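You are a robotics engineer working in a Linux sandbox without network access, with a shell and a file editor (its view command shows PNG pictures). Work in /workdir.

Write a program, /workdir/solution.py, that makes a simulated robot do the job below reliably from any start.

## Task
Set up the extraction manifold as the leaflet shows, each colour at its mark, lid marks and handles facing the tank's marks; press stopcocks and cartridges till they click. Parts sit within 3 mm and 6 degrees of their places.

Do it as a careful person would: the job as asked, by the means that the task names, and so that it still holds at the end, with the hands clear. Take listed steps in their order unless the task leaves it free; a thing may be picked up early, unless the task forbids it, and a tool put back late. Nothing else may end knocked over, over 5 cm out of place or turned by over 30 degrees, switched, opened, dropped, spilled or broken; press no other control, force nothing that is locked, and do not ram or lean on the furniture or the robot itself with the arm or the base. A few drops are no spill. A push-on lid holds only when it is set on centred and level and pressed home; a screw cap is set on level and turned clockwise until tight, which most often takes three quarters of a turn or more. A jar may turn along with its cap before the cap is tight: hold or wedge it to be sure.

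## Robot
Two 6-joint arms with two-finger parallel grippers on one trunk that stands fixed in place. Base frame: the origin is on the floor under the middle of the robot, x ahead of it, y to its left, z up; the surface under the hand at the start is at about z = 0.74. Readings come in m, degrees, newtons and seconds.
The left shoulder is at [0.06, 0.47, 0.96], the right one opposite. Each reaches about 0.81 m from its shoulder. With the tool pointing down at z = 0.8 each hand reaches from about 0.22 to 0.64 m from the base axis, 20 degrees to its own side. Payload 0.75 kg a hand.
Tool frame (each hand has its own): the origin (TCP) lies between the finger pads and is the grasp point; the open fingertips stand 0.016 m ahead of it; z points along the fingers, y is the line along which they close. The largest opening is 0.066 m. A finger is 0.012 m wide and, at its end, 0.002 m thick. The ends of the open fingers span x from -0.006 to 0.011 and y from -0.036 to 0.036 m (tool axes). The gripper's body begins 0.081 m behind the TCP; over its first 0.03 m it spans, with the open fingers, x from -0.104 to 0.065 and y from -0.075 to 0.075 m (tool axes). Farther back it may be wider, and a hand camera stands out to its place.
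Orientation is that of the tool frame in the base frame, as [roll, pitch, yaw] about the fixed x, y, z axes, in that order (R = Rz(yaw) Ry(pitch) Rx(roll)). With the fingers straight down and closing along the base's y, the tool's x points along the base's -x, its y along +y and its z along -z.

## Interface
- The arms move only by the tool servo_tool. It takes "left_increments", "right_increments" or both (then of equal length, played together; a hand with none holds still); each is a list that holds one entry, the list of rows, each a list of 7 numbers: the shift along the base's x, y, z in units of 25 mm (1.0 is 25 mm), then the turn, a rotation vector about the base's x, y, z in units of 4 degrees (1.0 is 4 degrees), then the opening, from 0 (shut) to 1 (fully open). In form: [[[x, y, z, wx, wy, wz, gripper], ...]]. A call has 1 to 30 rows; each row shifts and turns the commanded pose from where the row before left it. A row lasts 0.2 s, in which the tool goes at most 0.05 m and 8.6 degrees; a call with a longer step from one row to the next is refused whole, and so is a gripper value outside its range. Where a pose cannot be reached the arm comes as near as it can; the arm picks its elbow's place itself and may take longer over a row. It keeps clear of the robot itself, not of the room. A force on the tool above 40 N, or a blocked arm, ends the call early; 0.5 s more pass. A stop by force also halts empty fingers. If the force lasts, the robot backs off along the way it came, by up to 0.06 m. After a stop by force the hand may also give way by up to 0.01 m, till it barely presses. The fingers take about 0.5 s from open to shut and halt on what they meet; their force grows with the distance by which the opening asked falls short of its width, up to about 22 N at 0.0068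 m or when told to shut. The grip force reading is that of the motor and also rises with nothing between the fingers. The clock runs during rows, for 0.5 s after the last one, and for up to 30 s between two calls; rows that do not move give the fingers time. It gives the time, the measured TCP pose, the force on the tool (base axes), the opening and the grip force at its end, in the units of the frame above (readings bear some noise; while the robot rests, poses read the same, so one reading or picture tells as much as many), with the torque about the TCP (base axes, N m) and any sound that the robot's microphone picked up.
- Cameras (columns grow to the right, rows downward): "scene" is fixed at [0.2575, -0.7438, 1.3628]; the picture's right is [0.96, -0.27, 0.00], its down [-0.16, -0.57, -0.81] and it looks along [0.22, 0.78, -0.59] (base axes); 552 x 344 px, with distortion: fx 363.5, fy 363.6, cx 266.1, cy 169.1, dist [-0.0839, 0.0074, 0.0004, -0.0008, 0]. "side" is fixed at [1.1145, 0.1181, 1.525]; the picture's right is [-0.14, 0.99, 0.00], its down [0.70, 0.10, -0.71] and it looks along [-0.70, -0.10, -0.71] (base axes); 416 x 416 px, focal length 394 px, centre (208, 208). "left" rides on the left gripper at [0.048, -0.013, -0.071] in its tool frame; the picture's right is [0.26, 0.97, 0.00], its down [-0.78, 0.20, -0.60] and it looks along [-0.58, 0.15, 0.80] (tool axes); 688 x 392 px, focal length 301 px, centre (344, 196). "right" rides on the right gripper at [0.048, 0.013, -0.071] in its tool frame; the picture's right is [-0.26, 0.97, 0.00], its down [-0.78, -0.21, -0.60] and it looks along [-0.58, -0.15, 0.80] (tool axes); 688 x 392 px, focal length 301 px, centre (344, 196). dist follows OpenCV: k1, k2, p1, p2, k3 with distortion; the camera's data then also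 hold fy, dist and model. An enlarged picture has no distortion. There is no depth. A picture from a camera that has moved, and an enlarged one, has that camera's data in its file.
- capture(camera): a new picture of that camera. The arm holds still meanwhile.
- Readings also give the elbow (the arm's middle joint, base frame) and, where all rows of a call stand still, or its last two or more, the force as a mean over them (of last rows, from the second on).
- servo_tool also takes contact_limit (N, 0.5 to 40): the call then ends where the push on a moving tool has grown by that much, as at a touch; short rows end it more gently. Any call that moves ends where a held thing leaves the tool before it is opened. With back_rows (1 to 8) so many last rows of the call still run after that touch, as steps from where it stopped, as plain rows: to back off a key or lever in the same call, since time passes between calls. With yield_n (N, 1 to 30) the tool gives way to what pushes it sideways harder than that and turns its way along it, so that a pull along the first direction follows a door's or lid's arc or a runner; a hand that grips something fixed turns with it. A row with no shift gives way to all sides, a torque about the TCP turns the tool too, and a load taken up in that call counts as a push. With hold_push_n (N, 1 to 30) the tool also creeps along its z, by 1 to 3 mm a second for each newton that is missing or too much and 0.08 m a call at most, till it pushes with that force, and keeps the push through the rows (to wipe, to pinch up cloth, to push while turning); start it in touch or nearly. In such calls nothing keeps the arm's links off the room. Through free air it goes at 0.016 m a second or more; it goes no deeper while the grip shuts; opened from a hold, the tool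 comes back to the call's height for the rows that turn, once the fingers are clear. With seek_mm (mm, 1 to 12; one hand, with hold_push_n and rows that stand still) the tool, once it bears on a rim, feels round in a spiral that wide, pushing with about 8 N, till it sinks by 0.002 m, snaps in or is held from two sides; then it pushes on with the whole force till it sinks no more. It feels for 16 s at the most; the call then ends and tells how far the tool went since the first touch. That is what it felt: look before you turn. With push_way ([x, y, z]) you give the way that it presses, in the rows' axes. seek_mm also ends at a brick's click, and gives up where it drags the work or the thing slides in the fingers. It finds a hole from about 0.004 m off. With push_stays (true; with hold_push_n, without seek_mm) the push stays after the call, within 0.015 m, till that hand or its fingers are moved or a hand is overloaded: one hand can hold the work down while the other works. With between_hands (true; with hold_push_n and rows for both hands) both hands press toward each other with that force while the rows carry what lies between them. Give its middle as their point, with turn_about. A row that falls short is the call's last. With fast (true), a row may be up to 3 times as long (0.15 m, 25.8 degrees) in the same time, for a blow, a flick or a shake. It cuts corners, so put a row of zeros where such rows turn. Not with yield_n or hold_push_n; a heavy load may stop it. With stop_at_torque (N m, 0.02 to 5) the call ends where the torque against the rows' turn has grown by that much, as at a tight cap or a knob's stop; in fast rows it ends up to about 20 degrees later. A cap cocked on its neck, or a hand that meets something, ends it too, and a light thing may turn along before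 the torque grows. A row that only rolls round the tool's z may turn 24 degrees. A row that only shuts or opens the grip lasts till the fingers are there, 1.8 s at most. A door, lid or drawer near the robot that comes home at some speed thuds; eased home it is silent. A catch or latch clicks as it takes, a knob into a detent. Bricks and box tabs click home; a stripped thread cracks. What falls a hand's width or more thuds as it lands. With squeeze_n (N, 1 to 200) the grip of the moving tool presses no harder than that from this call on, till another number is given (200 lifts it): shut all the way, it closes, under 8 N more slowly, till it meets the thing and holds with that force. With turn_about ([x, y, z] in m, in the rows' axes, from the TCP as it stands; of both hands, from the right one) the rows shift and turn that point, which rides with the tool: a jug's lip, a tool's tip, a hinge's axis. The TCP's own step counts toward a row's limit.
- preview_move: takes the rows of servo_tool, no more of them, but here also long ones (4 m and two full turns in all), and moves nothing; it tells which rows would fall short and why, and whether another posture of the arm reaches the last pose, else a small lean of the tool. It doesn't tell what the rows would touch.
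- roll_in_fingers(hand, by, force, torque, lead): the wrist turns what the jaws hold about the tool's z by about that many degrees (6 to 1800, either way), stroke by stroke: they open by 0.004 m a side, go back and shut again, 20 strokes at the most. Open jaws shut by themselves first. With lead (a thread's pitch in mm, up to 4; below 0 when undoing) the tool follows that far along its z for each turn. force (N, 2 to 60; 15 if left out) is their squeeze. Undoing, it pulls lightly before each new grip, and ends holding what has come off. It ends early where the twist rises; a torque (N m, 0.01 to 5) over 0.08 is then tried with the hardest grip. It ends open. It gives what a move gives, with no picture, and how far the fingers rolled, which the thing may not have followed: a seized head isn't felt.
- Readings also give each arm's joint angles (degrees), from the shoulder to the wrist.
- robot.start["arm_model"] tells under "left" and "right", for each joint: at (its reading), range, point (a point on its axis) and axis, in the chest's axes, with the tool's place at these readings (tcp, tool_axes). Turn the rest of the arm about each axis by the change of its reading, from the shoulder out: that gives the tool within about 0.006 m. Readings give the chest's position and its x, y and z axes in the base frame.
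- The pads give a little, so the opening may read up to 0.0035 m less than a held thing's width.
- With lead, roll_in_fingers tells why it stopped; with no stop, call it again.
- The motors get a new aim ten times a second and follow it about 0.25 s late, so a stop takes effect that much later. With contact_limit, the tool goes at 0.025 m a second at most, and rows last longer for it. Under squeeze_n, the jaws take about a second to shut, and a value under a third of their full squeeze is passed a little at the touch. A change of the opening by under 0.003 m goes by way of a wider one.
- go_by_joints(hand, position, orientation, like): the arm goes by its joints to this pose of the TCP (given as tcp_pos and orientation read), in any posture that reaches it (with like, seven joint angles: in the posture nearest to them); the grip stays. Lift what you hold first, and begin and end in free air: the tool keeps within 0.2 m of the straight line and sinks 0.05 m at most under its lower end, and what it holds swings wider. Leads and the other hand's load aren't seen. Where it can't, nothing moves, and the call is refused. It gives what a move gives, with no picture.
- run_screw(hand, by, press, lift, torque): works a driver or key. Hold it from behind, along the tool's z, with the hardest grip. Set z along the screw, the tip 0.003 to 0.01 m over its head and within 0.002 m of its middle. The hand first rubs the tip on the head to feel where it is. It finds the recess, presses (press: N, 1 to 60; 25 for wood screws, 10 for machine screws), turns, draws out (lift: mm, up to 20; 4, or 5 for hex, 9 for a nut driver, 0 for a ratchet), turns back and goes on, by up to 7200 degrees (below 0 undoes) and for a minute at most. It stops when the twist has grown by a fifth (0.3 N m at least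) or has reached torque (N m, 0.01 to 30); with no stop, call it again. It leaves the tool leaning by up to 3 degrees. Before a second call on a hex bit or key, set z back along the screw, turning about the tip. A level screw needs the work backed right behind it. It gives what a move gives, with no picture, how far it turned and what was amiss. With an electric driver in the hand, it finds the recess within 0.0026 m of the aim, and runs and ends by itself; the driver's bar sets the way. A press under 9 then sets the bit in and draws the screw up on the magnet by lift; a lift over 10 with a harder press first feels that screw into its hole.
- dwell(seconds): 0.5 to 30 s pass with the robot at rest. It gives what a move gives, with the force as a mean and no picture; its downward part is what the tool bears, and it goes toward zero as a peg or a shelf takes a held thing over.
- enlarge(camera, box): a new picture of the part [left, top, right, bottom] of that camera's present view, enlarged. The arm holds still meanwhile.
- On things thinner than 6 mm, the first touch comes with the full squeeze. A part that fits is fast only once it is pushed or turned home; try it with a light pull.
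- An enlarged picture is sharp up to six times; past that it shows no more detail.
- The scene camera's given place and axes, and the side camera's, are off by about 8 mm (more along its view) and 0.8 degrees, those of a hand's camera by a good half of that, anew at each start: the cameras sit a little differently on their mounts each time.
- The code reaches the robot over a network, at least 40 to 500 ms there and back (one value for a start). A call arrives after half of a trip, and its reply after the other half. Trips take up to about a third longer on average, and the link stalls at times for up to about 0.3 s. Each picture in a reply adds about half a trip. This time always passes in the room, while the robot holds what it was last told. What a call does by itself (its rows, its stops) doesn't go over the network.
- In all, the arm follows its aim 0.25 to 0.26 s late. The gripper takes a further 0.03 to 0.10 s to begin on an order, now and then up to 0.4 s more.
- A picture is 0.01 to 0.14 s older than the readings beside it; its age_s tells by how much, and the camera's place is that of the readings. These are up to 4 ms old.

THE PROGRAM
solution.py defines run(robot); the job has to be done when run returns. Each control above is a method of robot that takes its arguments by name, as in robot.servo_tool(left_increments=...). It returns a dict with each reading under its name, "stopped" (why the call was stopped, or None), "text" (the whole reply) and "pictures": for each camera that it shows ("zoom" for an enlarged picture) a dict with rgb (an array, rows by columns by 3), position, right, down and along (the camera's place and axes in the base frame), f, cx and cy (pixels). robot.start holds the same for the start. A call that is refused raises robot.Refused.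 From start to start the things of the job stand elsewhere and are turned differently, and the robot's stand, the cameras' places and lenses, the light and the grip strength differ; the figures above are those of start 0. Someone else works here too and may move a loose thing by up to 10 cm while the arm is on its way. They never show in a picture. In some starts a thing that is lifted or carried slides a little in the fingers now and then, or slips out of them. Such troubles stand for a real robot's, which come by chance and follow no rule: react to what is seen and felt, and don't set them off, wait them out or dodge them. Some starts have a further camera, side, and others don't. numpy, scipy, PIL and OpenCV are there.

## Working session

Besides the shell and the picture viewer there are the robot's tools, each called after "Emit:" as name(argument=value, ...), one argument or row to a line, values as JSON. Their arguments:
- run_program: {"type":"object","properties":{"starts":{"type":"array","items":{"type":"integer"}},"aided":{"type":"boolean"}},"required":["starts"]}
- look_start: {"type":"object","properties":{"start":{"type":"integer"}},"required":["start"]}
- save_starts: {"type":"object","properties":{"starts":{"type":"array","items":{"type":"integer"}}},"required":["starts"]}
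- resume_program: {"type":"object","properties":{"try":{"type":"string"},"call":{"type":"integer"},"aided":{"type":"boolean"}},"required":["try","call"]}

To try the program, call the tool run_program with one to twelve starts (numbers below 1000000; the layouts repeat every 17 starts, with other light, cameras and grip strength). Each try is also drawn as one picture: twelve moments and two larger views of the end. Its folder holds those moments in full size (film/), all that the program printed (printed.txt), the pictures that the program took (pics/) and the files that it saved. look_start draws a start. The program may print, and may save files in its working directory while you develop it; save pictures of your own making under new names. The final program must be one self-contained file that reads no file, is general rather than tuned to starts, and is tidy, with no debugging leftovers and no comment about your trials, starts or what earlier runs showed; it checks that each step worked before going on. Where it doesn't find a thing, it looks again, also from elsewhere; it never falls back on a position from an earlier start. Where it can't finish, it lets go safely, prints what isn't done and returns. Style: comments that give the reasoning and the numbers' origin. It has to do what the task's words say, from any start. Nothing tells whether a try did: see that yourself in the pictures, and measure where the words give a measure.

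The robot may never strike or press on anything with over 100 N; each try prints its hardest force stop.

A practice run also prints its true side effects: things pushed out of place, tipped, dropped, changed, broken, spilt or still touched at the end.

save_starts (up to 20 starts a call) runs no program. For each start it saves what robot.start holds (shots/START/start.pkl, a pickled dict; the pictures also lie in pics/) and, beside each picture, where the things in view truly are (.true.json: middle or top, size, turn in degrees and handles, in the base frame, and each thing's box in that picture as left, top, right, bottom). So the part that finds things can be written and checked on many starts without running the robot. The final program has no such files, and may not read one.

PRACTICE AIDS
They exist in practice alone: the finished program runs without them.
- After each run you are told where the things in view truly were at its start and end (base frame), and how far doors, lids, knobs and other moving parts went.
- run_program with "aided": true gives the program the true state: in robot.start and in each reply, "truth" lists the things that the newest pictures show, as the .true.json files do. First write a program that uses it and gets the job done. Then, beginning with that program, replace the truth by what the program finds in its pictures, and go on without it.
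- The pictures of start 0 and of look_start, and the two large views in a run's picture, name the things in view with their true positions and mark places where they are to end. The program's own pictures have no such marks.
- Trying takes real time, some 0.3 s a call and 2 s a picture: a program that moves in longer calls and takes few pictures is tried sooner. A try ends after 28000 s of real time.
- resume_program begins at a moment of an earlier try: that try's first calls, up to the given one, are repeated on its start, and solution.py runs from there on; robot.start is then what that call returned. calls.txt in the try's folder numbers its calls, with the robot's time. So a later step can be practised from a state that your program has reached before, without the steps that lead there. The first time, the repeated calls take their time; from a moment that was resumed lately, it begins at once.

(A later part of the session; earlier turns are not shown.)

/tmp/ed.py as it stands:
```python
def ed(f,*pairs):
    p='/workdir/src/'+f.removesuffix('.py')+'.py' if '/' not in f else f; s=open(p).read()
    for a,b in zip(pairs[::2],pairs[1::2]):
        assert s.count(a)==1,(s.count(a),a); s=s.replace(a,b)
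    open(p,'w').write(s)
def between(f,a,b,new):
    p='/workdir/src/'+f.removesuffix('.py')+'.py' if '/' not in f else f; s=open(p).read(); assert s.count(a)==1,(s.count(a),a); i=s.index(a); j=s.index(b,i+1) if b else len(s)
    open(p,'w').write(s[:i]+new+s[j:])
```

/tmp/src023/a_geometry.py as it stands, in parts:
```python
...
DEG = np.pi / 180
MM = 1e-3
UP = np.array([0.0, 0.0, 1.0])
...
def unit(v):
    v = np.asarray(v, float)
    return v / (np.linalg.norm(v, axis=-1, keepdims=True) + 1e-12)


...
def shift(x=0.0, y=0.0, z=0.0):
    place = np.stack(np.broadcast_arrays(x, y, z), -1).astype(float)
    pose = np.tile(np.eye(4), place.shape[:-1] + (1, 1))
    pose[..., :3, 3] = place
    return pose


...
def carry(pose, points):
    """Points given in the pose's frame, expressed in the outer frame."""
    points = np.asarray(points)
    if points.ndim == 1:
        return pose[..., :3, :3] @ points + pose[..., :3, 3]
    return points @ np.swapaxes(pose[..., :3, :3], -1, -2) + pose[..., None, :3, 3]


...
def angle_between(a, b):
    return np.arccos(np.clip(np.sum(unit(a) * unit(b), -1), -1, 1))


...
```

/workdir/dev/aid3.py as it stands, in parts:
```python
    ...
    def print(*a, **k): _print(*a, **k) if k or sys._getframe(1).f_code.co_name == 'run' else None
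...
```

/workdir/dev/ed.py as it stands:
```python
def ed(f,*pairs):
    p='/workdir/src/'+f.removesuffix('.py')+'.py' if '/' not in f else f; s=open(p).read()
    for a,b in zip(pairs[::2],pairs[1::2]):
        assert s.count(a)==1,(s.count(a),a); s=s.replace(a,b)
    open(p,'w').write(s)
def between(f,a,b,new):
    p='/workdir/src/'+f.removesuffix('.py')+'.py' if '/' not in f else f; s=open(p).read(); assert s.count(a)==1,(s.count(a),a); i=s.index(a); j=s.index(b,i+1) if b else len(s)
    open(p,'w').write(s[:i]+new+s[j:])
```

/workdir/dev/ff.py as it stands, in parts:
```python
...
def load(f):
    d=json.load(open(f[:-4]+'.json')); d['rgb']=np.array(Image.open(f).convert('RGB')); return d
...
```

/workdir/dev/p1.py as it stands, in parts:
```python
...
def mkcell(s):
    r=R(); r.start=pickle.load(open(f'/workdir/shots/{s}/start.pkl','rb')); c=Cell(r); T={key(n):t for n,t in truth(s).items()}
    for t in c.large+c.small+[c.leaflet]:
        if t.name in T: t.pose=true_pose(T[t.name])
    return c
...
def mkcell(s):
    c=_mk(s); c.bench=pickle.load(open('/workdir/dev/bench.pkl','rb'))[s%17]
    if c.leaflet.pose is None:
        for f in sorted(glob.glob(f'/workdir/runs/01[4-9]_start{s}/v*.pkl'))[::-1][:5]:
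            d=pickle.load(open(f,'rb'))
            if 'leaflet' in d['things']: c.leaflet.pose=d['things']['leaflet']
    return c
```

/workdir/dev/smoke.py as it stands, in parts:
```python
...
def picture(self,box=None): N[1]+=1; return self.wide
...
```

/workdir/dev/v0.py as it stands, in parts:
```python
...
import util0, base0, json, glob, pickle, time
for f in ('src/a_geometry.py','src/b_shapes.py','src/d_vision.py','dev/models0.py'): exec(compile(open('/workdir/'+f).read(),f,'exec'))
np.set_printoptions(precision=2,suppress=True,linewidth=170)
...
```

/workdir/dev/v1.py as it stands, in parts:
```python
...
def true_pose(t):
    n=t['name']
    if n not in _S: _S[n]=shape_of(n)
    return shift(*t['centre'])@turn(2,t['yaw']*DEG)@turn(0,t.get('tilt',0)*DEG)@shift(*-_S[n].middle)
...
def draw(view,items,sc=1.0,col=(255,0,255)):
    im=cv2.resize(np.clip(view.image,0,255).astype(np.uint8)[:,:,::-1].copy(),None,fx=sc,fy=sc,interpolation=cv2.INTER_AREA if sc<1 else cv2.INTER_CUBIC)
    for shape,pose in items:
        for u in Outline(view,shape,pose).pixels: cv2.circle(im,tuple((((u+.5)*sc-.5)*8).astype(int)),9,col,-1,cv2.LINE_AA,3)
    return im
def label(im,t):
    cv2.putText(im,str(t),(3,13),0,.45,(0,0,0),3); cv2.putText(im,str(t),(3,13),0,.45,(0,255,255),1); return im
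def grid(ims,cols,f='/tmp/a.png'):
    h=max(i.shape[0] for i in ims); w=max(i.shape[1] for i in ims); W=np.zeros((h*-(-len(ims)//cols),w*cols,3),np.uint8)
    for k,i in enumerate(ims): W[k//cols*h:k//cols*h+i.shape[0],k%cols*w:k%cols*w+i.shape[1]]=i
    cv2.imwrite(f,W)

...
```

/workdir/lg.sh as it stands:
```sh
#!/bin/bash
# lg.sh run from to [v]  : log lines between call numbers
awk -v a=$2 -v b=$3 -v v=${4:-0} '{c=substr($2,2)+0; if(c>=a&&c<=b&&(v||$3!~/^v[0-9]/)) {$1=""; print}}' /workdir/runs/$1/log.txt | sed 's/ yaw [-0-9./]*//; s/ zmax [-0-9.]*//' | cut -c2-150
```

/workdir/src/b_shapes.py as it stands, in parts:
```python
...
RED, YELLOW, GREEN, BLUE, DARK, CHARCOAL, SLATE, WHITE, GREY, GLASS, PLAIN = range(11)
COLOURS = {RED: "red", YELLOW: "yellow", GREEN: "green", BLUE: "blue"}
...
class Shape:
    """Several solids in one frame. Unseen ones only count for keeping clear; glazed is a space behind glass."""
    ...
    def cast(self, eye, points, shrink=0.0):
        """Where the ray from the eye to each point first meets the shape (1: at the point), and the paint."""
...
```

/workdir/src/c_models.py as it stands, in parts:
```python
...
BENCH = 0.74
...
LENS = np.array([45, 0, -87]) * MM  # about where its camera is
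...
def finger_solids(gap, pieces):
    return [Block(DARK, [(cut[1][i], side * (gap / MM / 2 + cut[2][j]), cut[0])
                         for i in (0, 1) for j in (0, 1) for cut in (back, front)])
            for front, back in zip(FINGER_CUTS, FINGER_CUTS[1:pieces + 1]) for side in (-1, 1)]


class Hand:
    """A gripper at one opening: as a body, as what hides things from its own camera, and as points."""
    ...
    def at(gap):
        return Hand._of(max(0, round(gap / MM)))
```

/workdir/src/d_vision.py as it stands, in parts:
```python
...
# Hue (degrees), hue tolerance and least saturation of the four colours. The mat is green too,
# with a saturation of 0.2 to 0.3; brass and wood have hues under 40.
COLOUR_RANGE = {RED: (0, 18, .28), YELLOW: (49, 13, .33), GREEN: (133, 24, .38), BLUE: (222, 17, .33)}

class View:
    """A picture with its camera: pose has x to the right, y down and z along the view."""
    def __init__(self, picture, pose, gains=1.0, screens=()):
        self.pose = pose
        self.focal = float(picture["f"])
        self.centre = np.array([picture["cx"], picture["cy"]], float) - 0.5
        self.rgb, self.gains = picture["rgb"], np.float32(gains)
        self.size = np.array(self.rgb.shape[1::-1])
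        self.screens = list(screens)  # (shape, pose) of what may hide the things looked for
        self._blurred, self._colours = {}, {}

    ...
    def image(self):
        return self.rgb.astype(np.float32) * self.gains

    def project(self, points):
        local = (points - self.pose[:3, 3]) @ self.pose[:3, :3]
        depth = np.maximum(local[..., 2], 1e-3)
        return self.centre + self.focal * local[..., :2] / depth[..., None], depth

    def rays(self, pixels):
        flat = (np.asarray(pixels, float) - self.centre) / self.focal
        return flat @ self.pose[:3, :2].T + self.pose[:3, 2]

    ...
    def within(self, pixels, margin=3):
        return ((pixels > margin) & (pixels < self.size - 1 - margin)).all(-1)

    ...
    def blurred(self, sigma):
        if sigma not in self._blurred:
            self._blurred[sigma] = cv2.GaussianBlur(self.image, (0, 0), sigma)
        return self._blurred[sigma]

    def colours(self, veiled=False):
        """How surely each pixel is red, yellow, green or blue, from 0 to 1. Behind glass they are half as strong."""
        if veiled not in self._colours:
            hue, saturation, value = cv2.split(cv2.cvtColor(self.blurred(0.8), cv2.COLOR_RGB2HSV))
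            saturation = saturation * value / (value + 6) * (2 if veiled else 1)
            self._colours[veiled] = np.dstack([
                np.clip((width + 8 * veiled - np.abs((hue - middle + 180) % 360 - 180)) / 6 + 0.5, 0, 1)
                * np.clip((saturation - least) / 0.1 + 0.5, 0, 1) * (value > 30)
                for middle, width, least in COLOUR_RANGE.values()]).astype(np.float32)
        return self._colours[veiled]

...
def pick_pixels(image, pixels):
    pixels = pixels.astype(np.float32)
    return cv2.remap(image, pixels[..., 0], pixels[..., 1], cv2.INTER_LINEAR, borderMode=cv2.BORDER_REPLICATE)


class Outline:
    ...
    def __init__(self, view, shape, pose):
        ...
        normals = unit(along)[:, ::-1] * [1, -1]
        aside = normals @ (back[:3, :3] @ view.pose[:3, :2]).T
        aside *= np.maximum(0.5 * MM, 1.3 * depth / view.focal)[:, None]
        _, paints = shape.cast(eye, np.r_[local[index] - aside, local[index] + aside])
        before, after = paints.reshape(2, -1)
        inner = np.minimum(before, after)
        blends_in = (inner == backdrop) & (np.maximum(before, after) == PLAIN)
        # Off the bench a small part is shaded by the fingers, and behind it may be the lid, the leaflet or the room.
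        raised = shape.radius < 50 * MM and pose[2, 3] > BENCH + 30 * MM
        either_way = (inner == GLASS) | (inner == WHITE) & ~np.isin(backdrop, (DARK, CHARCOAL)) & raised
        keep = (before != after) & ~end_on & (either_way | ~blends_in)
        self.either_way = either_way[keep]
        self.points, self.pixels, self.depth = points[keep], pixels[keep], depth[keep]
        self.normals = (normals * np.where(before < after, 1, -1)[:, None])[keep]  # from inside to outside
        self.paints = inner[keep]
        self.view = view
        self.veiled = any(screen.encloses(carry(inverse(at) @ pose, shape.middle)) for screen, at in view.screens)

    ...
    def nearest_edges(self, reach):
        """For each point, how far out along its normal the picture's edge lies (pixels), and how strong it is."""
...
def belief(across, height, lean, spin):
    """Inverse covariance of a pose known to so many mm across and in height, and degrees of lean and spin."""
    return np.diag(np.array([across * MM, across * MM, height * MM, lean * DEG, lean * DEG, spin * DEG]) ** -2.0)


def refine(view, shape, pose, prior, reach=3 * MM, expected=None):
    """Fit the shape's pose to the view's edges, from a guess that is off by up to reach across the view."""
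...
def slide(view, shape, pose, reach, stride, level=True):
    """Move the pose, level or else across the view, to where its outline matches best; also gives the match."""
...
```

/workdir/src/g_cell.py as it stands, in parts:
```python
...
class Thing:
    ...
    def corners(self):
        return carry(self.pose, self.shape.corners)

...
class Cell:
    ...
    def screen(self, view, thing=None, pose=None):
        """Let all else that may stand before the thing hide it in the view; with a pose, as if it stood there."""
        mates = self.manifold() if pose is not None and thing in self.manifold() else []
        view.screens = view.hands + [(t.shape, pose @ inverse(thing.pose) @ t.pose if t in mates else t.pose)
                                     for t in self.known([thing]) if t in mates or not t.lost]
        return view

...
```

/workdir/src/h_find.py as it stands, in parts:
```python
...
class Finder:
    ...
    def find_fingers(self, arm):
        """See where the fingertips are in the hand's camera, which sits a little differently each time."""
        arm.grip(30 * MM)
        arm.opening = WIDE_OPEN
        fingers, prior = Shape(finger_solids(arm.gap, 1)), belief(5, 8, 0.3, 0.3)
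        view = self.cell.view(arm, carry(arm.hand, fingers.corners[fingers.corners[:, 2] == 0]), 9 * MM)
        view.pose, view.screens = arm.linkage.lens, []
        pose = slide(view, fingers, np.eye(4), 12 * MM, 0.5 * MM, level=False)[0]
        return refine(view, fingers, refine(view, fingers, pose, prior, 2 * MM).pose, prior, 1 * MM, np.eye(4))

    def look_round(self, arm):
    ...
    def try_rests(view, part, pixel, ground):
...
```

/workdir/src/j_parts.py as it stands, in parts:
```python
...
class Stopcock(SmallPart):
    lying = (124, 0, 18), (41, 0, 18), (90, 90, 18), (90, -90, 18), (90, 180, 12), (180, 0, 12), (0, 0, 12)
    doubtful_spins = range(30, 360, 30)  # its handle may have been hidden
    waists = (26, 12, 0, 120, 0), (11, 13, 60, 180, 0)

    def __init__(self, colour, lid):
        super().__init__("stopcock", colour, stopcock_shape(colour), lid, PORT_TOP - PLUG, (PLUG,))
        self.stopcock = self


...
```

```bash
cd /workdir/dev; python3 - <<'E'
from ed import *
ed('h_find','''        fingers, prior = Shape(finger_solids(arm.gap, 1)), belief(5, 8, 0.3, 0.3)
        view = self.cell.view(arm, carry(arm.hand, fingers.corners[fingers.corners[:, 2] == 0]), 9 * MM)
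        view.pose, view.screens = arm.linkage.lens, []
        pose = slide(view, fingers, np.eye(4), 12 * MM, 0.5 * MM, level=False)[0]
        return refine(view, fingers, refine(view, fingers, pose, prior, 2 * MM).pose, prior, 1 * MM, np.eye(4))
''','''        fingers, prior, fits = Shape(finger_solids(arm.gap, 2)), belief(10, 15, 0.3, 0.3), []
        view = self.cell.view(arm, carry(arm.hand, fingers.corners[fingers.corners[:, 2] == 0]), 14 * MM)
        view.pose, view.screens = arm.linkage.lens, []
        for depth in np.arange(-24, 25, 4) * MM:  # its place is off by about 5 mm, and by more along its view
            pose = slide(view, fingers, shift(*unit(LENS) * depth), 16 * MM, 0.5 * MM, level=False)[0]
            fits.append(refine(view, fingers, refine(view, fingers, pose, prior, 2 * MM).pose, prior, 1 * MM, np.eye(4)))
        return max(fits, key=lambda fit: fit.merit)
''')
E
cat w5.py; cat > r1.py <<'E'
# statistics of try_rests results
from p1 import *
c=mkcell(0); names={t.name:t for t in c.large+c.small}
def setup(d,f):
    v=View(dict(rgb=cv2.imdecode(d['rgb'],1),f=d['f'],cx=d['c'][0],cy=d['c'][1]),f['pose'],d['gains'])
    v.hands=[(Hand.at(d['hands'][0][0]).screen,d['hands'][0][1]),(Hand.at(d['hands'][1][0]).body,d['hands'][1][1])]
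    return v
def state(f):
    for n,t in names.items(): t.pose=f['things'].get(n); t.lost=t.pose is None
if __name__=='__main__':
  rows=[]
  for run in sorted(glob.glob('/workdir/runs/02[34]_start*')):
    for fn in sorted(glob.glob(run+'/v*.pkl'))[:150]:
        d=pickle.load(open(fn,'rb')); v=None
        for f in d['fits']:
            if 'pixel' not in f: continue
            v=v or setup(d,f); state(f); p=names[f['name']]; t=d['truth'].get(p.name)
            fit=refine(c.screen(v,p),p.shape,f['fit'],belief(10,5,12,15),2*MM)
            if not fit.count: continue
            ok=t is not None and np.linalg.norm(carry(fit.pose,p.shape.middle)-t['centre'])<.013
            rows.append((fn[14:],p.name,ok,fit.merit,fit.count,fit.evidence,fit.colour_evidence,tuple(f['pixel']),carry(fit.pose,p.shape.middle)))
  pickle.dump(rows,open('/tmp/r1.pkl','wb'))
  T=[r for r in rows if r[2]]; tp={(r[0],r[1].split()[0]) for r in T}; F=[r for r in rows if not r[2] and (r[0],r[1].split()[0]) not in tp]
  print(len(T),len(F))
  for L,k,n in ((T,1,22),(F,-1,25)):
    seen=set()
    for r in sorted(L,key=lambda r:k*r[3]):
        if r[:2] in seen or (k>0 and any(q[:2]==r[:2] and q[3]>r[3] for q in T)): continue
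        seen.add(r[:2])
        if len(seen)<=n: print(r[0],r[1],'m%.2f n%d e%.0f c%.1f'%r[3:7],np.round(r[8],2))
    print()
E
time python3 r1.py
```

```text
# replay of single-view sights: python3 w5.py run kind
from p1 import *
import re
c=mkcell(0); T={t.name:t for t in c.large+c.small}; R=collections.defaultdict(list)
for dd in sorted(glob.glob(f'/workdir/runs/{sys.argv[1]}_start*')):
    for f in sorted(glob.glob(dd+'/v*.pkl')):
        d=pickle.load(open(f,'rb')); F=[x for x in d['fits'] if x['name'].endswith(sys.argv[2])]
        if not F or (len(d['fits'])>2 and 'pixel' not in F[0]): continue
        d,v=loadv(f); x=F[0]; p=T[x['name']]; v.pose=x['pose']
        for t in T.values(): t.pose=x['things'].get(t.name); t.lost=t.pose is None
        v.hands=[(Hand.at(d['hands'][0][0]).screen,d['hands'][0][1]),(Hand.at(d['hands'][1][0]).body,d['hands'][1][1])]
        if 'pixel' in x: fit=Finder.try_rests(c.screen(v,p),p,x['pixel'],x['ground']); k='rests'
        else: p.pose=x['before']; fit=c.fit(v,p,*x['args'],**x['kw']); k='held' if len(x['args'])>1 else 'lying'
        t=d['truth'].get(p.name)
        if t is None: continue
        e=[np.linalg.norm(carry(P,p.shape.middle)-t['centre'])/MM for P in (x['fit'],fit.pose)]; a=[abs(angle_between(P[:3,2],UP)/DEG-t.get('tilt',0)) for P in (x['fit'],fit.pose)]
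        if k=='rests' and min(e)>60: k='false'
        R[k].append((dd.split('start')[1]+':'+f[-7:-4],fit.merit,fit.count,fit.evidence,*e,*a))
for k,r in R.items():
    X=np.array([x[1:] for x in r]); print(k,len(r),'median merit,count,evid,eold,enew,aold,anew',np.median(X,0),'max',X.max(0)); o=np.argsort(X[:,0]*(-1 if k=='false' else 1))[:5]; print('   ',[(r[i][0],round(r[i][1],2),r[i][2]) for i in o]); print('    tilt',[(r[i][0],round(r[i][-1],1)) for i in np.argsort(-X[:,-1])[:4]])
280 325
024_start27/v007.pkl yellow stopcock m0.31 n51 e-2 c-4.7 [ 0.31 -0.19  0.76]
024_start27/v084.pkl green tube m0.38 n37 e2 c-3.9 [0.3  0.27 0.79]
024_start27/v083.pkl green tube m0.47 n37 e6 c-1.0 [0.3  0.27 0.79]
023_start4/v008.pkl blue stopcock m0.48 n59 e8 c-4.0 [ 0.57 -0.21  0.75]
023_start4/v123.pkl blue stopcock m0.50 n51 e9 c-7.1 [ 0.57 -0.21  0.75]
023_start4/v121.pkl blue stopcock m0.51 n76 e12 c-10.8 [ 0.57 -0.21  0.75]
024_start27/v017.pkl yellow tube m0.52 n42 e9 c-0.4 [0.31 0.43 0.79]
024_start27/v029.pkl yellow stopcock m0.53 n80 e14 c-2.4 [ 0.31 -0.2   0.76]
024_start27/v088.pkl green tube m0.53 n39 e9 c0.8 [0.3  0.27 0.79]
023_start4/v126.pkl blue stopcock m0.53 n60 e12 c-7.0 [ 0.57 -0.21  0.75]
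023_start4/v122.pkl blue stopcock m0.54 n59 e12 c-7.0 [ 0.57 -0.21  0.75]
023_start4/v124.pkl blue stopcock m0.54 n59 e12 c-7.0 [ 0.57 -0.21  0.75]
023_start4/v127.pkl blue stopcock m0.54 n60 e13 c-7.0 [ 0.57 -0.21  0.75]
023_start4/v129.pkl blue stopcock m0.55 n66 e14 c0.4 [ 0.57 -0.21  0.75]
023_start4/v125.pkl blue stopcock m0.55 n59 e13 c-7.0 [ 0.57 -0.21  0.75]
023_start4/v041.pkl green tube m0.57 n39 e11 c3.4 [0.41 0.27 0.79]
024_start27/v030.pkl yellow stopcock m0.57 n81 e18 c-0.8 [ 0.31 -0.2   0.76]
024_start27/v016.pkl yellow tube m0.57 n32 e10 c2.8 [0.3  0.43 0.79]
023_start4/v007.pkl blue stopcock m0.58 n52 e14 c-5.2 [ 0.57 -0.21  0.75]
024_start27/v141.pkl yellow stopcock m0.60 n81 e21 c-0.1 [ 0.31 -0.2   0.76]
023_start13/v009.pkl red stopcock m0.61 n75 e21 c12.4 [ 0.4  -0.27  0.76]
023_start4/v010.pkl blue stopcock m0.61 n67 e19 c-4.8 [ 0.57 -0.21  0.76]

024_start32/v009.pkl blue stopcock m0.86 n57 e33 c16.4 [ 0.39 -0.1   0.76]
023_start6/v061.pkl blue tube m0.79 n30 e18 c17.9 [ 0.18 -0.02  0.75]
024_start27/v042.pkl yellow stopcock m0.65 n35 e14 c-0.4 [0.49 0.49 0.76]
024_start27/v024.pkl yellow tube m0.56 n28 e9 c-2.8 [ 0.34 -0.54  0.75]
024_start27/v025.pkl yellow tube m0.56 n28 e9 c-2.8 [ 0.35 -0.53  0.76]
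024_start27/v028.pkl yellow tube m0.56 n28 e9 c-2.8 [ 0.35 -0.53  0.75]
024_start27/v039.pkl yellow stopcock m0.54 n25 e8 c0.0 [0.49 0.49 0.76]
024_start27/v041.pkl yellow stopcock m0.54 n18 e7 c0.0 [0.46 0.48 0.76]
024_start27/v145.pkl yellow stopcock m0.54 n28 e8 c1.7 [0.29 0.51 0.76]
024_start27/v136.pkl yellow stopcock m0.53 n29 e8 c0.4 [ 0.36 -0.42  0.75]
024_start27/v022.pkl yellow tube m0.53 n28 e8 c-3.2 [ 0.35 -0.53  0.76]
024_start27/v026.pkl yellow tube m0.53 n28 e8 c-3.2 [ 0.35 -0.53  0.76]
024_start27/v027.pkl yellow tube m0.53 n28 e8 c-3.2 [ 0.35 -0.53  0.75]
024_start27/v135.pkl yellow stopcock m0.52 n31 e8 c-1.0 [ 0.36 -0.42  0.75]
024_start27/v133.pkl yellow stopcock m0.51 n14 e6 c0.0 [ 0.4  -0.59  0.76]
024_start27/v024.pkl yellow stopcock m0.50 n29 e7 c-0.5 [ 0.36 -0.42  0.75]
024_start27/v144.pkl yellow stopcock m0.50 n28 e7 c-1.2 [ 0.27 -0.47  0.76]
024_start27/v027.pkl yellow cartridge m0.50 n12 e5 c0.0 [ 0.3  -0.44  0.74]
024_start27/v139.pkl yellow cartridge m0.50 n18 e6 c-1.2 [ 0.34 -0.44  0.74]
024_start27/v147.pkl yellow stopcock m0.50 n26 e7 c-1.8 [0.28 0.54 0.76]
024_start29/v007.pkl yellow tube m0.49 n67 e10 c-2.6 [0.2  0.28 0.75]
024_start27/v146.pkl yellow stopcock m0.49 n30 e7 c1.0 [0.29 0.52 0.76]
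024_start27/v149.pkl yellow stopcock m0.48 n25 e6 c-1.8 [0.28 0.54 0.76]
024_start27/v031.pkl yellow tube m0.48 n68 e9 c-3.0 [ 0.7  -0.49  0.75]
024_start27/v041.pkl yellow cartridge m0.47 n29 e6 c-1.6 [0.47 0.53 0.74]

real	0m29.871s
user	0m28.929s
sys	0m1.025s
```

```bash
cd /workdir/dev; cat > r2.py <<'E'
from r1 import *
ims=[]
for a in sys.argv[1:]:
    run,n,kind=a.split(':'); d=pickle.load(open(f'/workdir/runs/{run}/v{int(n):03d}.pkl','rb')); best=None
    for f in d['fits']:
        if not f['name'].endswith(kind): continue
        v=setup(d,f); state(f); p=names[f['name']]; fit=refine(c.screen(v,p),p.shape,f['fit'],belief(10,5,12,15),2*MM)
        if best is None or fit.evidence>best.evidence: best=fit
    o=best.outline; off,st=o.nearest_edges(3)
    m=o.pixels.mean(0); r=np.ptp(o.pixels,axis=0).max()*.65; k=190/r
    A=np.array([[k,0,190-k*m[0]],[0,k,190-k*m[1]]]); im=cv2.warpAffine(np.clip(v.image,0,255).astype(np.uint8)[:,:,::-1].copy(),A,(380,380))
    for u,s in zip(o.pixels,st): cv2.circle(im,tuple(((A@np.r_[u,1])*8).astype(int)),14,(255,0,255) if s>.5 else (0,128,255),-1,cv2.LINE_AA,3)
    t=o.paints<=BLUE; hsv=cv2.cvtColor(pick_pixels(v.blurred(.8),(o.pixels-o.normals*4)[t][:,None]),cv2.COLOR_RGB2HSV)[:,0] if t.any() else np.zeros((1,3))
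    print(a,'%.2f'%best.merit,v.gains,np.percentile(hsv,(20,50,80),axis=0).T.round(2).tolist())
    ims.append(label(im,a))
grid(ims,4)
E
rm -f /tmp/a.png; python3 r2.py 023_start4:121:stopcock 023_start4:7:stopcock 023_start4:41:tube 024_start27:84:tube 024_start27:17:tube 024_start27:29:stopcock 024_start27:7:stopcock 023_start6:61:tube | sed -E 's/([0-9]\.[0-9]{2})[0-9]+/\1/g'
```

```text
023_start4:121:stopcock 0.51 [1.02 1.   0.96] [[149.39, 151.44, 154.16], [0.2, 0.21, 0.21], [95.86, 107.77, 117.24]]
023_start4:7:stopcock 0.79 [1.02 1.   0.96] [[48.77, 49.39, 50.33], [0.72, 0.78, 0.82], [93.86, 129.22, 154.6]]
023_start4:41:tube 0.57 [0.99 1.   0.98] [[135.76, 138.83, 141.03], [0.33, 0.37, 0.42], [120.5, 126.68, 145.97]]
024_start27:84:tube 0.38 [0.95 1.   1.08] [[139.52, 140.46, 141.89], [0.26, 0.31, 0.37], [114.22, 126.52, 149.64]]
024_start27:17:tube 0.52 [0.95 1.   1.08] [[51.33, 78.75, 186.82], [0.05, 0.16, 0.51], [172.36, 253.21, 254.81]]
024_start27:29:stopcock 0.53 [0.91 1.   1.11] [[53.25, 82.09, 113.53], [0.1, 0.23, 0.53], [228.77, 253.35, 254.38]]
024_start27:7:stopcock 0.31 [0.95 1.   1.08] [[50.32, 182.21, 199.07], [0.1, 0.14, 0.77], [130.22, 172.78, 186.9]]
023_start6:61:tube 0.87 [1.01 1.   1.05] [[223.64, 224.28, 225.92], [0.61, 0.68, 0.72], [128.97, 143.11, 160.9]]
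```

View /tmp/a.png

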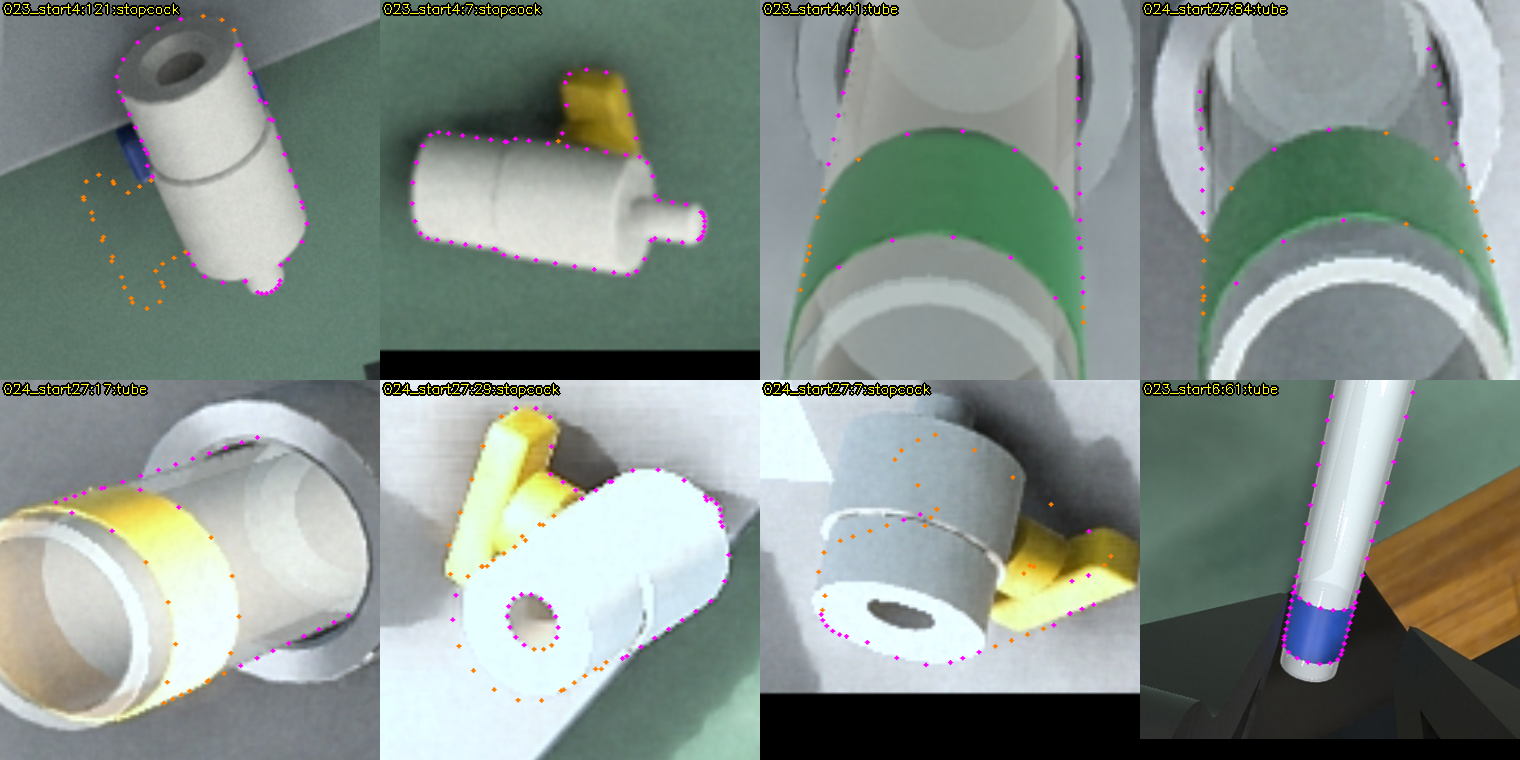

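```bash
cd /workdir/dev; sed -n 1,14p ../src/b_shapes.py; python3 - <<'E'
from ed import *
ed('d_vision','''        return self.rgb.astype(np.float32) * self.gains
''','''        """The picture without its colour cast. What is overexposed has lost that already."""
        levels = np.arange(256, dtype=np.float32)[:, None, None]
        return cv2.LUT(self.rgb, levels * (1 + (self.gains - 1) * (1 - (levels / 255) ** 6)))
''','''self.rgb, self.gains = picture["rgb"], np.float32(gains)''','''self.rgb, self.gains = np.uint8(picture["rgb"]), np.float32(gains)''')
E
cat > r3.py <<'E'
from r1 import *
np.set_printoptions(precision=2,suppress=True)
rows=pickle.load(open('/tmp/r1.pkl','rb')); good={(r[0],r[1]) for r in rows if r[2] and r[3]>.45}
H=collections.defaultdict(list)
for fn,name in sorted(good):
    d=pickle.load(open('/workdir/runs/'+fn,'rb')); f=[f for f in d['fits'] if f['name']==name and 'pixel' in f][0]; v=setup(d,f); state(f); p=names[name]
    m=v.project(carry(f['fit'],p.tint))[0]; g=np.stack(np.meshgrid(*[np.linspace(-50,50,25)]*2),-1).reshape(-1,2)+m; g=g[v.within(g)]
    if not len(g): continue
    v.screens=v.hands+[(p.shape,f['fit'])]; _,pa=v.cast(v.pose[:3,3]+v.rays(g)); g=g[pa==p.colour]
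    if len(g)<20: continue
    hsv=cv2.cvtColor(pick_pixels(v.blurred(.8),g[:,None]),cv2.COLOR_RGB2HSV)[:,0]; hsv=hsv[hsv[:,1]>=np.median(hsv[:,1])]; hsv[:,0]=(hsv[:,0]+60)%360-60
    H[p.colour].append(np.median(hsv,0))
for k,h in H.items(): print(COLOURS[k],len(h),np.percentile(h,(0,5,50,95,100),axis=0).T[:2].round(2).tolist())
for run in sorted(glob.glob('/workdir/runs/02[34]_start*')):
    S=pickle.load(open(run+'/shots.pkl','rb')); o=[]
    for side in ('left','right'):
        hsv=np.concatenate([cv2.cvtColor(View(p,np.eye(4),S['arms'][side][1]).blurred(.8),cv2.COLOR_RGB2HSV)[::3,::3].reshape(-1,3) for s,q,p in S['shots'] if s==side])
        w=hsv[(hsv[:,0]<60)&(hsv[:,1]>.45)&(hsv[:,2]>40)]; m=hsv[(abs(hsv[:,0]-145)<35)&(hsv[:,1]>.15)&(hsv[:,1]<.42)&(hsv[:,2]>70)]
        o.append('wood %.0f %.0f mat h %.0f %.0f s %.2f %.2f'%(*np.percentile(w[:,0],(50,97)),*np.percentile(m[:,0],(3,97)),np.percentile(m[:,1],99),np.percentile(m[m[:,0]<148,1],95)))
    print(run[-11:],*o,sep=' | ')
E
python3 r3.py | sed -E 's/([0-9]\.[0-9]{2})[0-9]+/\1/g'
```

```text
# ------------------------------------------------------------------------------------------
# Shapes: every thing is a few convex solids, which serve both for seeing and for keeping clear.
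# ------------------------------------------------------------------------------------------

# Paints, by rank: where two meet in a picture, the edge is sought by the one named first.
RED, YELLOW, GREEN, BLUE, DARK, CHARCOAL, SLATE, WHITE, GREY, GLASS, PLAIN = range(11)
COLOURS = {RED: "red", YELLOW: "yellow", GREEN: "green", BLUE: "blue"}


class Block:
    """A convex solid with eight corners (mm), numbered like a cube's: 4 x + 2 y + z."""
    FACES = ((0, 1, 3, 2), (4, 6, 7, 5), (0, 4, 5, 1), (2, 3, 7, 6), (0, 2, 6, 4), (1, 5, 7, 3))
    sunk = 0

blue 73 [[149.39, 156.19, 223.27, 224.77, 225.65], [0.03, 0.04, 0.68, 0.74, 0.75]]
green 62 [[135.32, 136.3, 138.06, 140.38, 140.94], [0.4, 0.47, 0.6, 0.64, 0.66]]
red 59 [[0.91, 1.29, 2.64, 3.7, 5.81], [0.35, 0.42, 0.66, 0.72, 0.75]]
yellow 63 [[45.84, 46.79, 48.29, 54.66, 58.58], [0.39, 0.49, 0.75, 0.83, 0.83]]
/023_start0 | wood 32 35 mat h 138 160 s 0.34 0.26 | wood 32 35 mat h 139 162 s 0.26 0.22
023_start13 | wood 32 35 mat h 140 158 s 0.34 0.31 | wood 31 34 mat h 145 159 s 0.25 0.23
023_start14 | wood 32 35 mat h 145 157 s 0.38 0.41 | wood 32 35 mat h 147 157 s 0.26 0.29
023_start15 | wood 32 34 mat h 145 157 s 0.33 0.35 | wood 32 35 mat h 147 156 s 0.25 0.28
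023_start16 | wood 32 35 mat h 148 157 s 0.36 0.41 | wood 32 35 mat h 150 161 s 0.25 0.38
/023_start2 | wood 32 34 mat h 141 158 s 0.38 0.38 | wood 32 35 mat h 146 158 s 0.25 0.24
/023_start4 | wood 33 35 mat h 145 156 s 0.38 0.41 | wood 32 35 mat h 148 157 s 0.26 0.26
/023_start6 | wood 32 35 mat h 147 156 s 0.37 0.42 | wood 32 35 mat h 149 156 s 0.26 0.37
/023_start7 | wood 31 34 mat h 138 160 s 0.33 0.29 | wood 30 34 mat h 121 161 s 0.25 0.22
/023_start9 | wood 32 35 mat h 147 157 s 0.28 0.40 | wood 32 35 mat h 149 156 s 0.25 0.34
024_start19 | wood 32 35 mat h 142 157 s 0.34 0.33 | wood 31 35 mat h 145 159 s 0.25 0.23
024_start20 | wood 33 36 mat h 146 158 s 0.34 0.38 | wood 32 35 mat h 149 158 s 0.25 0.38
024_start22 | wood 32 35 mat h 139 159 s 0.30 0.28 | wood 32 35 mat h 141 159 s 0.25 0.24
024_start23 | wood 32 34 mat h 145 157 s 0.39 0.40 | wood 31 34 mat h 148 157 s 0.25 0.38
024_start24 | wood 32 35 mat h 145 156 s 0.37 0.40 | wood 32 35 mat h 147 156 s 0.25 0.32
024_start27 | wood 35 38 mat h 144 163 s 0.38 0.37 | wood 35 38 mat h 144 162 s 0.26 0.26
024_start28 | wood 32 35 mat h 147 158 s 0.28 0.40 | wood 33 36 mat h 148 156 s 0.25 0.28
024_start29 | wood 32 36 mat h 146 157 s 0.39 0.41 | wood 32 35 mat h 148 156 s 0.26 0.34
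024_start30 | wood 32 34 mat h 142 158 s 0.35 0.39 | wood 31 34 mat h 147 158 s 0.25 0.24
024_start32 | wood 31 34 mat h 129 157 s 0.29 0.24 | wood 31 34 mat h 130 158 s 0.25 0.23
```

```bash
cd /workdir/dev; python3 - <<'E'
from ed import *
ed('d_vision','''# with a saturation of 0.2 to 0.3; brass and wood have hues under 40.
COLOUR_RANGE = {RED: (0, 18, .28), YELLOW: (49, 13, .33), GREEN: (133, 24, .38), BLUE: (222, 17, .33)}''',
'''# with a saturation under 0.27; brass and wood have hues under 40.
COLOUR_RANGE = {RED: (0, 18, .28), YELLOW: (53, 11, .33), GREEN: (135, 18, .34), BLUE: (222, 17, .33)}''',
'''        """How surely each pixel is red, yellow, green or blue, from 0 to 1. Behind glass they are half as strong."""''',
'''        """How surely each pixel is red, yellow, green or blue, from 0 to 1. Glass and overexposure make them pale."""''',
'''            saturation = saturation * value / (value + 6) * (2 if veiled else 1)''',
'''            saturation = saturation * value / (value + 6) * (2 if veiled else np.clip((value - 230) / 12, 1, 2))''',
'''        raised = shape.radius < 50 * MM and pose[2, 3] > BENCH + 30 * MM
        either_way = (inner == GLASS) | (inner == WHITE) & ~np.isin(backdrop, (DARK, CHARCOAL)) & raised
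''','''        # In the shade it is also darker than a board in full light.
        bright = ~np.isin(backdrop, (DARK, CHARCOAL)) if pose[2, 3] > BENCH + 30 * MM else backdrop == GREY
        either_way = (inner == GLASS) | (inner == WHITE) & bright & (shape.radius < 50 * MM)
''')
ed('j_parts','''    lying = (124, 0, 18), (41, 0, 18), (90, 90, 18),''','''    lying = (124, 0, 18), (75, 0, 18), (41, 0, 18), (90, 90, 18),''')
E
grep -n "GREY" ../src/*.py | cut -c1-170; cat > r4.py <<'E'
# replay spot_small-like on saved views
from r1 import *
import json
out=[]
for run in sorted(glob.glob('/workdir/runs/02[34]_start*'))[int(sys.argv[1])::2]:
    for fn in sorted(glob.glob(run+'/v*.pkl'))[:150]:
        d=pickle.load(open(fn,'rb')); v=None; done=set()
        for f in d['fits']:
            if 'pixel' not in f: continue
            v=v or setup(d,f); state(f); p=names[f['name']]; t=d['truth'].get(p.name)
            near=t is not None and np.linalg.norm(carry(f['fit'],p.shape.middle)-t['centre'])<.016
            x,y=np.int32(f['pixel']); col=v.colours()[max(y-12,0):y+12,max(x-12,0):x+12,p.colour]
            if not near and not (col.size and col.max()>.5): continue
            fit=Finder.try_rests(c.screen(v,p),p,f['pixel'],f['ground'])
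            if not fit.count: continue
            ok=t is not None and np.linalg.norm(carry(fit.pose,p.shape.middle)-t['centre'])<.016
            out.append((fn[14:],p.name,ok,fit.merit,fit.count,fit.evidence,fit.colour_evidence,abs(angle_between(fit.pose[:3,2],UP)/DEG-t.get('tilt',0)) if ok else 0,carry(fit.pose,p.shape.middle)))
pickle.dump(out,open(f'/tmp/r4_{sys.argv[1]}.pkl','wb'))
E
cat > r5.py <<'E'
import pickle,numpy as np
rows=sum((pickle.load(open(f'/tmp/r4_{k}.pkl','rb')) for k in (0,1)),[])
T=[r for r in rows if r[2]]; tp={(r[0],r[1].split()[0]) for r in T}; F=[r for r in rows if not r[2] and (r[0],r[1].split()[0]) not in tp]
T=[r for r in T if not any(q[:2]==r[:2] and q[3]>r[3] for q in T)]
print(len(T),len(F))
for L,k,n in ((T,lambda r:r[3],14),(F,lambda r:-r[3],10),(T,lambda r:-r[7],6)):
    seen=set()
    for r in sorted(L,key=k):
        if r[:2] in seen: continue
        seen.add(r[:2])
        if len(seen)<=n: print(r[0],r[1],'m%.2f n%d e%.0f c%.1f tilt%.0f'%r[3:8],np.round(r[8],2))
    print()
E
export OPENBLAS_NUM_THREADS=1; time (python3 r4.py 0 & python3 r4.py 1; wait); python3 r5.py
```

```text
../src/b_shapes.py:6:RED, YELLOW, GREEN, BLUE, DARK, CHARCOAL, SLATE, WHITE, GREY, GLASS, PLAIN = range(11)
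../src/c_models.py:67:    plate = [box(GREY, span(260), span(250), (7.7, BOARD_TOP)), box(WHITE, span(90), span(13, -117), (8, 8.1))]
../src/c_models.py:73:    plate = [box(GREY, span(220), span(170), (7.7, BOARD_TOP)), box(WHITE, span(90), span(14, -77), (8, 8.1))]
../src/d_vision.py:124:        bright = ~np.isin(backdrop, (DARK, CHARCOAL)) if pose[2, 3] > BENCH + 30 * MM else backdrop == GREY
282 97
023_start4/v122.pkl blue stopcock m0.43 n64 e5 c-5.6 tilt84 [ 0.57 -0.21  0.75]
023_start4/v125.pkl blue stopcock m0.43 n64 e5 c-5.6 tilt83 [ 0.57 -0.21  0.75]
023_start4/v127.pkl blue stopcock m0.43 n64 e5 c-5.6 tilt85 [ 0.57 -0.21  0.75]
023_start4/v124.pkl blue stopcock m0.44 n63 e6 c-5.6 tilt83 [ 0.57 -0.21  0.75]
023_start4/v126.pkl blue stopcock m0.46 n55 e7 c-5.6 tilt76 [ 0.57 -0.21  0.75]
023_start4/v123.pkl blue stopcock m0.47 n73 e9 c-9.6 tilt1 [ 0.57 -0.21  0.75]
023_start4/v008.pkl blue stopcock m0.48 n58 e9 c-1.0 tilt1 [ 0.57 -0.21  0.75]
024_start27/v017.pkl yellow tube m0.49 n38 e7 c1.2 tilt1 [0.3  0.43 0.78]
023_start4/v121.pkl blue stopcock m0.51 n76 e12 c-10.8 tilt1 [ 0.57 -0.21  0.75]
024_start27/v084.pkl green tube m0.52 n37 e9 c2.4 tilt1 [0.3  0.27 0.79]
024_start27/v083.pkl green tube m0.58 n37 e11 c4.0 tilt1 [0.3  0.27 0.79]
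024_start27/v016.pkl yellow tube m0.60 n32 e11 c3.8 tilt1 [0.3  0.43 0.79]
024_start27/v075.pkl yellow tube m0.60 n38 e12 c8.2 tilt1 [0.3  0.43 0.79]
023_start9/v007.pkl red stopcock m0.61 n62 e18 c-2.6 tilt0 [ 0.53 -0.14  0.74]

024_start27/v042.pkl yellow stopcock m0.65 n35 e14 c-0.4 tilt0 [0.49 0.49 0.76]
024_start27/v039.pkl yellow stopcock m0.58 n23 e9 c0.0 tilt0 [0.49 0.49 0.76]
024_start27/v028.pkl yellow cartridge m0.52 n13 e6 c0.0 tilt0 [ 0.3  -0.44  0.74]
024_start27/v085.pkl green stopcock m0.45 n65 e7 c0.4 tilt0 [0.78 0.42 0.75]
024_start27/v086.pkl green stopcock m0.45 n63 e7 c-1.2 tilt0 [0.78 0.41 0.76]
024_start27/v005.pkl blue tube m0.44 n69 e7 c-9.4 tilt0 [ 0.8  -0.36  0.73]
024_start27/v042.pkl yellow tube m0.43 n39 e4 c-7.2 tilt0 [0.49 0.5  0.75]
024_start27/v009.pkl blue stopcock m0.42 n87 e5 c-8.8 tilt0 [ 0.78 -0.38  0.75]
024_start27/v136.pkl yellow stopcock m0.42 n30 e4 c-4.4 tilt0 [ 0.36 -0.42  0.75]
024_start27/v039.pkl yellow tube m0.42 n35 e4 c-6.8 tilt0 [0.49 0.5  0.75]

023_start4/v127.pkl blue stopcock m0.43 n64 e5 c-5.6 tilt85 [ 0.57 -0.21  0.75]
023_start4/v122.pkl blue stopcock m0.43 n64 e5 c-5.6 tilt84 [ 0.57 -0.21  0.75]
023_start4/v125.pkl blue stopcock m0.43 n64 e5 c-5.6 tilt83 [ 0.57 -0.21  0.75]
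023_start4/v124.pkl blue stopcock m0.44 n63 e6 c-5.6 tilt83 [ 0.57 -0.21  0.75]
023_start4/v126.pkl blue stopcock m0.46 n55 e7 c-5.6 tilt76 [ 0.57 -0.21  0.75]
023_start4/v129.pkl blue stopcock m0.68 n66 e24 c4.2 tilt8 [ 0.57 -0.21  0.75]

real	2m41.755s
user	4m48.419s
sys	0m1.234s
```

```bash
cd /workdir/dev; cat > r6.py <<'E'
from r1 import *
ims=[]
for a in sys.argv[1:]:
    run,n,kind=a.split(':'); d=pickle.load(open(f'/workdir/runs/{run}/v{int(n):03d}.pkl','rb'))
    f=[f for f in d['fits'] if f['name']==kind and 'pixel' in f][0]; v=setup(d,f); state(f); p=names[kind]; c.screen(v,p)
    T=true_pose(d['truth'][kind]); P,s=slide(v,p.shape,T,9*MM,1.3*MM); g=refine(v,p.shape,P,belief(10,5,12,15),4*MM)
    print(a,'truth-start slide %.2f m%.2f n%d e%.0f'%(s,g.merit,g.count,g.evidence),'pixel off mm',(v.project(carry(g.pose,p.tint))[0]-f['pixel'])*g.outline.depth.mean()/v.focal/MM,'ground',f['ground'],carry(g.pose,p.shape.corners)[:,2].min(), 'depth',g.outline.depth.mean())
    h=Finder.try_rests(v,p,f['pixel'],f['ground'])
    ims+=[draw(v,[(p.shape,g.pose)],.7),draw(v,[(p.shape,h.pose)],.7)]
grid(ims,2)
E
rm -f /tmp/a.png; python3 r6.py "023_start4:121:blue stopcock" "023_start4:122:blue stopcock" "023_start4:8:blue stopcock"; ../lg.sh 023_start4 0 2000 1 | grep -E "v12[0-9] " | cut -c1-140
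```

```text
023_start4:121:blue stopcock truth-start slide 0.82 m0.78 n63 e30 pixel off mm [ -1.12 -10.96] ground 0.7478767064345685 0.7405063726029392 depth 0.13973675408737643
023_start4:122:blue stopcock truth-start slide 0.82 m0.74 n64 e27 pixel off mm [ 5.77 -3.23] ground 0.744 0.7412271931397961 depth 0.13875695797172694
023_start4:8:blue stopcock truth-start slide 0.74 m0.70 n61 e24 pixel off mm [-0.33  2.19] ground 0.744 0.7416848877855181 depth 0.7246422658134639
c496 v120 r green stopcock m0.79 n60 [-0.3 1.5 -1. 1.1 0.1 0.5] err [6.9 0.1 -1.3] tilt 1.1/0
c496 v120 r lid m0.90 n107 [-0.5 -1.2 -0.5 -0.6 -0. 0.1] err [6.3 -2.3 -0.2] tilt 0.6/0
c496 v120 r green stopcock m0.79 n60 [0.1 1.2 -0.5 0.3 -0.2 0.3] err [7. -0.3 -1.1] tilt 1.0/0
c496 v120 r lid m0.91 n106 [-0.1 -1.1 0.4 -0.6 0. -0.1] err [6.4 -2.5 -0. ] tilt 0.6/0
c496 v120 r green stopcock m0.77 n60 [0. 0.3 -0.2 -0.1 -0.2 0.1] err [6.9 -1.1 -0.7] tilt 0.6/0
c496 v120 r lid m0.91 n105 [-0. -0.9 0.3 -0.6 -0. -0.2] err [6.5 -2.2 -0.1] tilt 0.5/0
c500 v121 r blue stopcock m0.42 n61 [-3. 4.5 -6.7 -0.3 -5.1 9.2] err [4.6 -2.5 0.6] tilt 130.1/90
c500 v121 rests blue stopcock m0.50 n76 err [5.5 -6.2 4.6] tilt 89.0/90
c513 v122 rests blue stopcock m0.54 n60 err [1.6 -3. 4.6] tilt 170.5/90
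c514 v123 rests blue stopcock m0.50 n51 err [4.8 -3.8 1.1] tilt 168.8/90
c515 v124 rests blue stopcock m0.52 n59 err [2.3 -2.7 3.6] tilt 170.2/90
c516 v125 rests blue stopcock m0.55 n59 err [1.9 -2.9 4.2] tilt 170.5/90
c517 v126 rests blue stopcock m0.51 n60 err [1.6 -2.9 4.5] tilt 170.5/90
c518 v127 rests blue stopcock m0.54 n60 err [1.2 -3. 4.9] tilt 170.7/90
c580 v128 rests blue stopcock m0.65 n70 err [6.9 -9. -5.4] tilt 96.0/90
c584 v129 r blue stopcock m0.68 n63 [-0.7 3.7 2.2 7. 6.6 -6.8] err [5.4 -2.2 -0.3] tilt 90.6/90
c584 v129 rests blue stopcock m0.55 n66 err [6.2 -0.1 -2.3] tilt 108.5/90
```

View /tmp/a.png

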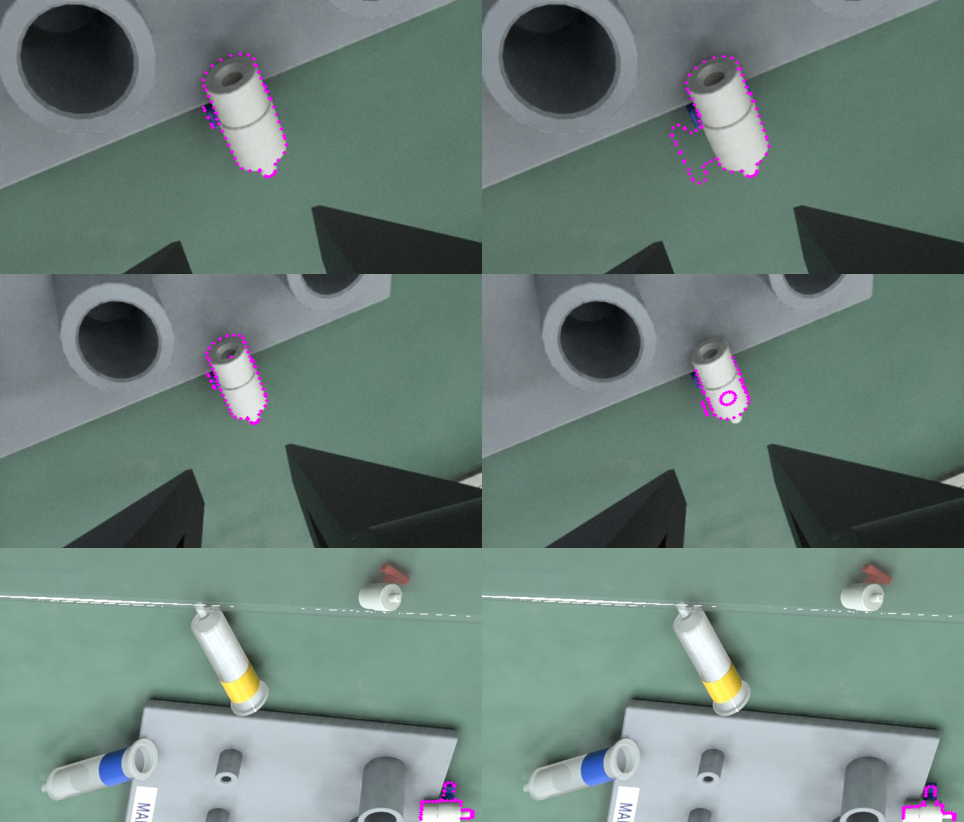

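```bash
cd /workdir/dev; grep -n "def stopcock_shape" -A8 ../src/c_models.py; python3 - <<'E'
import pickle,collections
T=pickle.load(open('truth.pkl','rb'))
print(collections.Counter((t.get('tilt'),round(t['centre'][2],3)) for s in range(17) for n,t in T[s].items() if 'stopcock' in n))
print([t for n,t in T[4].items() if 'blue stop' in n])
E
```

```text
50:def stopcock_shape(colour):
51-    hub = Round(colour, (4.5, 10.3), 3.85, frame=shift(z=14 * MM) @ turn(0, 90 * DEG), rims=())
52-    handle = box(colour, span(15.6), (-13.8, -10.3), span(5.2, 14))
53-    socket = Round(SLATE, (26.3, 26.35), 2.45, rims=(1,), sunk=4.5)
54-    return Shape(tip_solids() + [Round(WHITE, (TIP, 20.5), 6.5), Round(WHITE, (20.5, STOPCOCK_TOP), 6), socket, hub, handle])
55-
56-
57-def cartridge_shape(colour):
58-    return Shape(tip_solids() + [
Counter({(124, 0.75): 50, (41, 0.757): 10, (90, 0.747): 4, (90, 0.75): 1, (103, 0.751): 1, (90, 0.749): 1, (87, 0.75): 1})
[{'name': 'blue stopcock', 'centre': [0.566, -0.206, 0.75], 'size': [0.016, 0.02, 0.029], 'yaw': -84.0, 'tilt': 90, 'foot_top_z': [0.74, 0.761]}]
```

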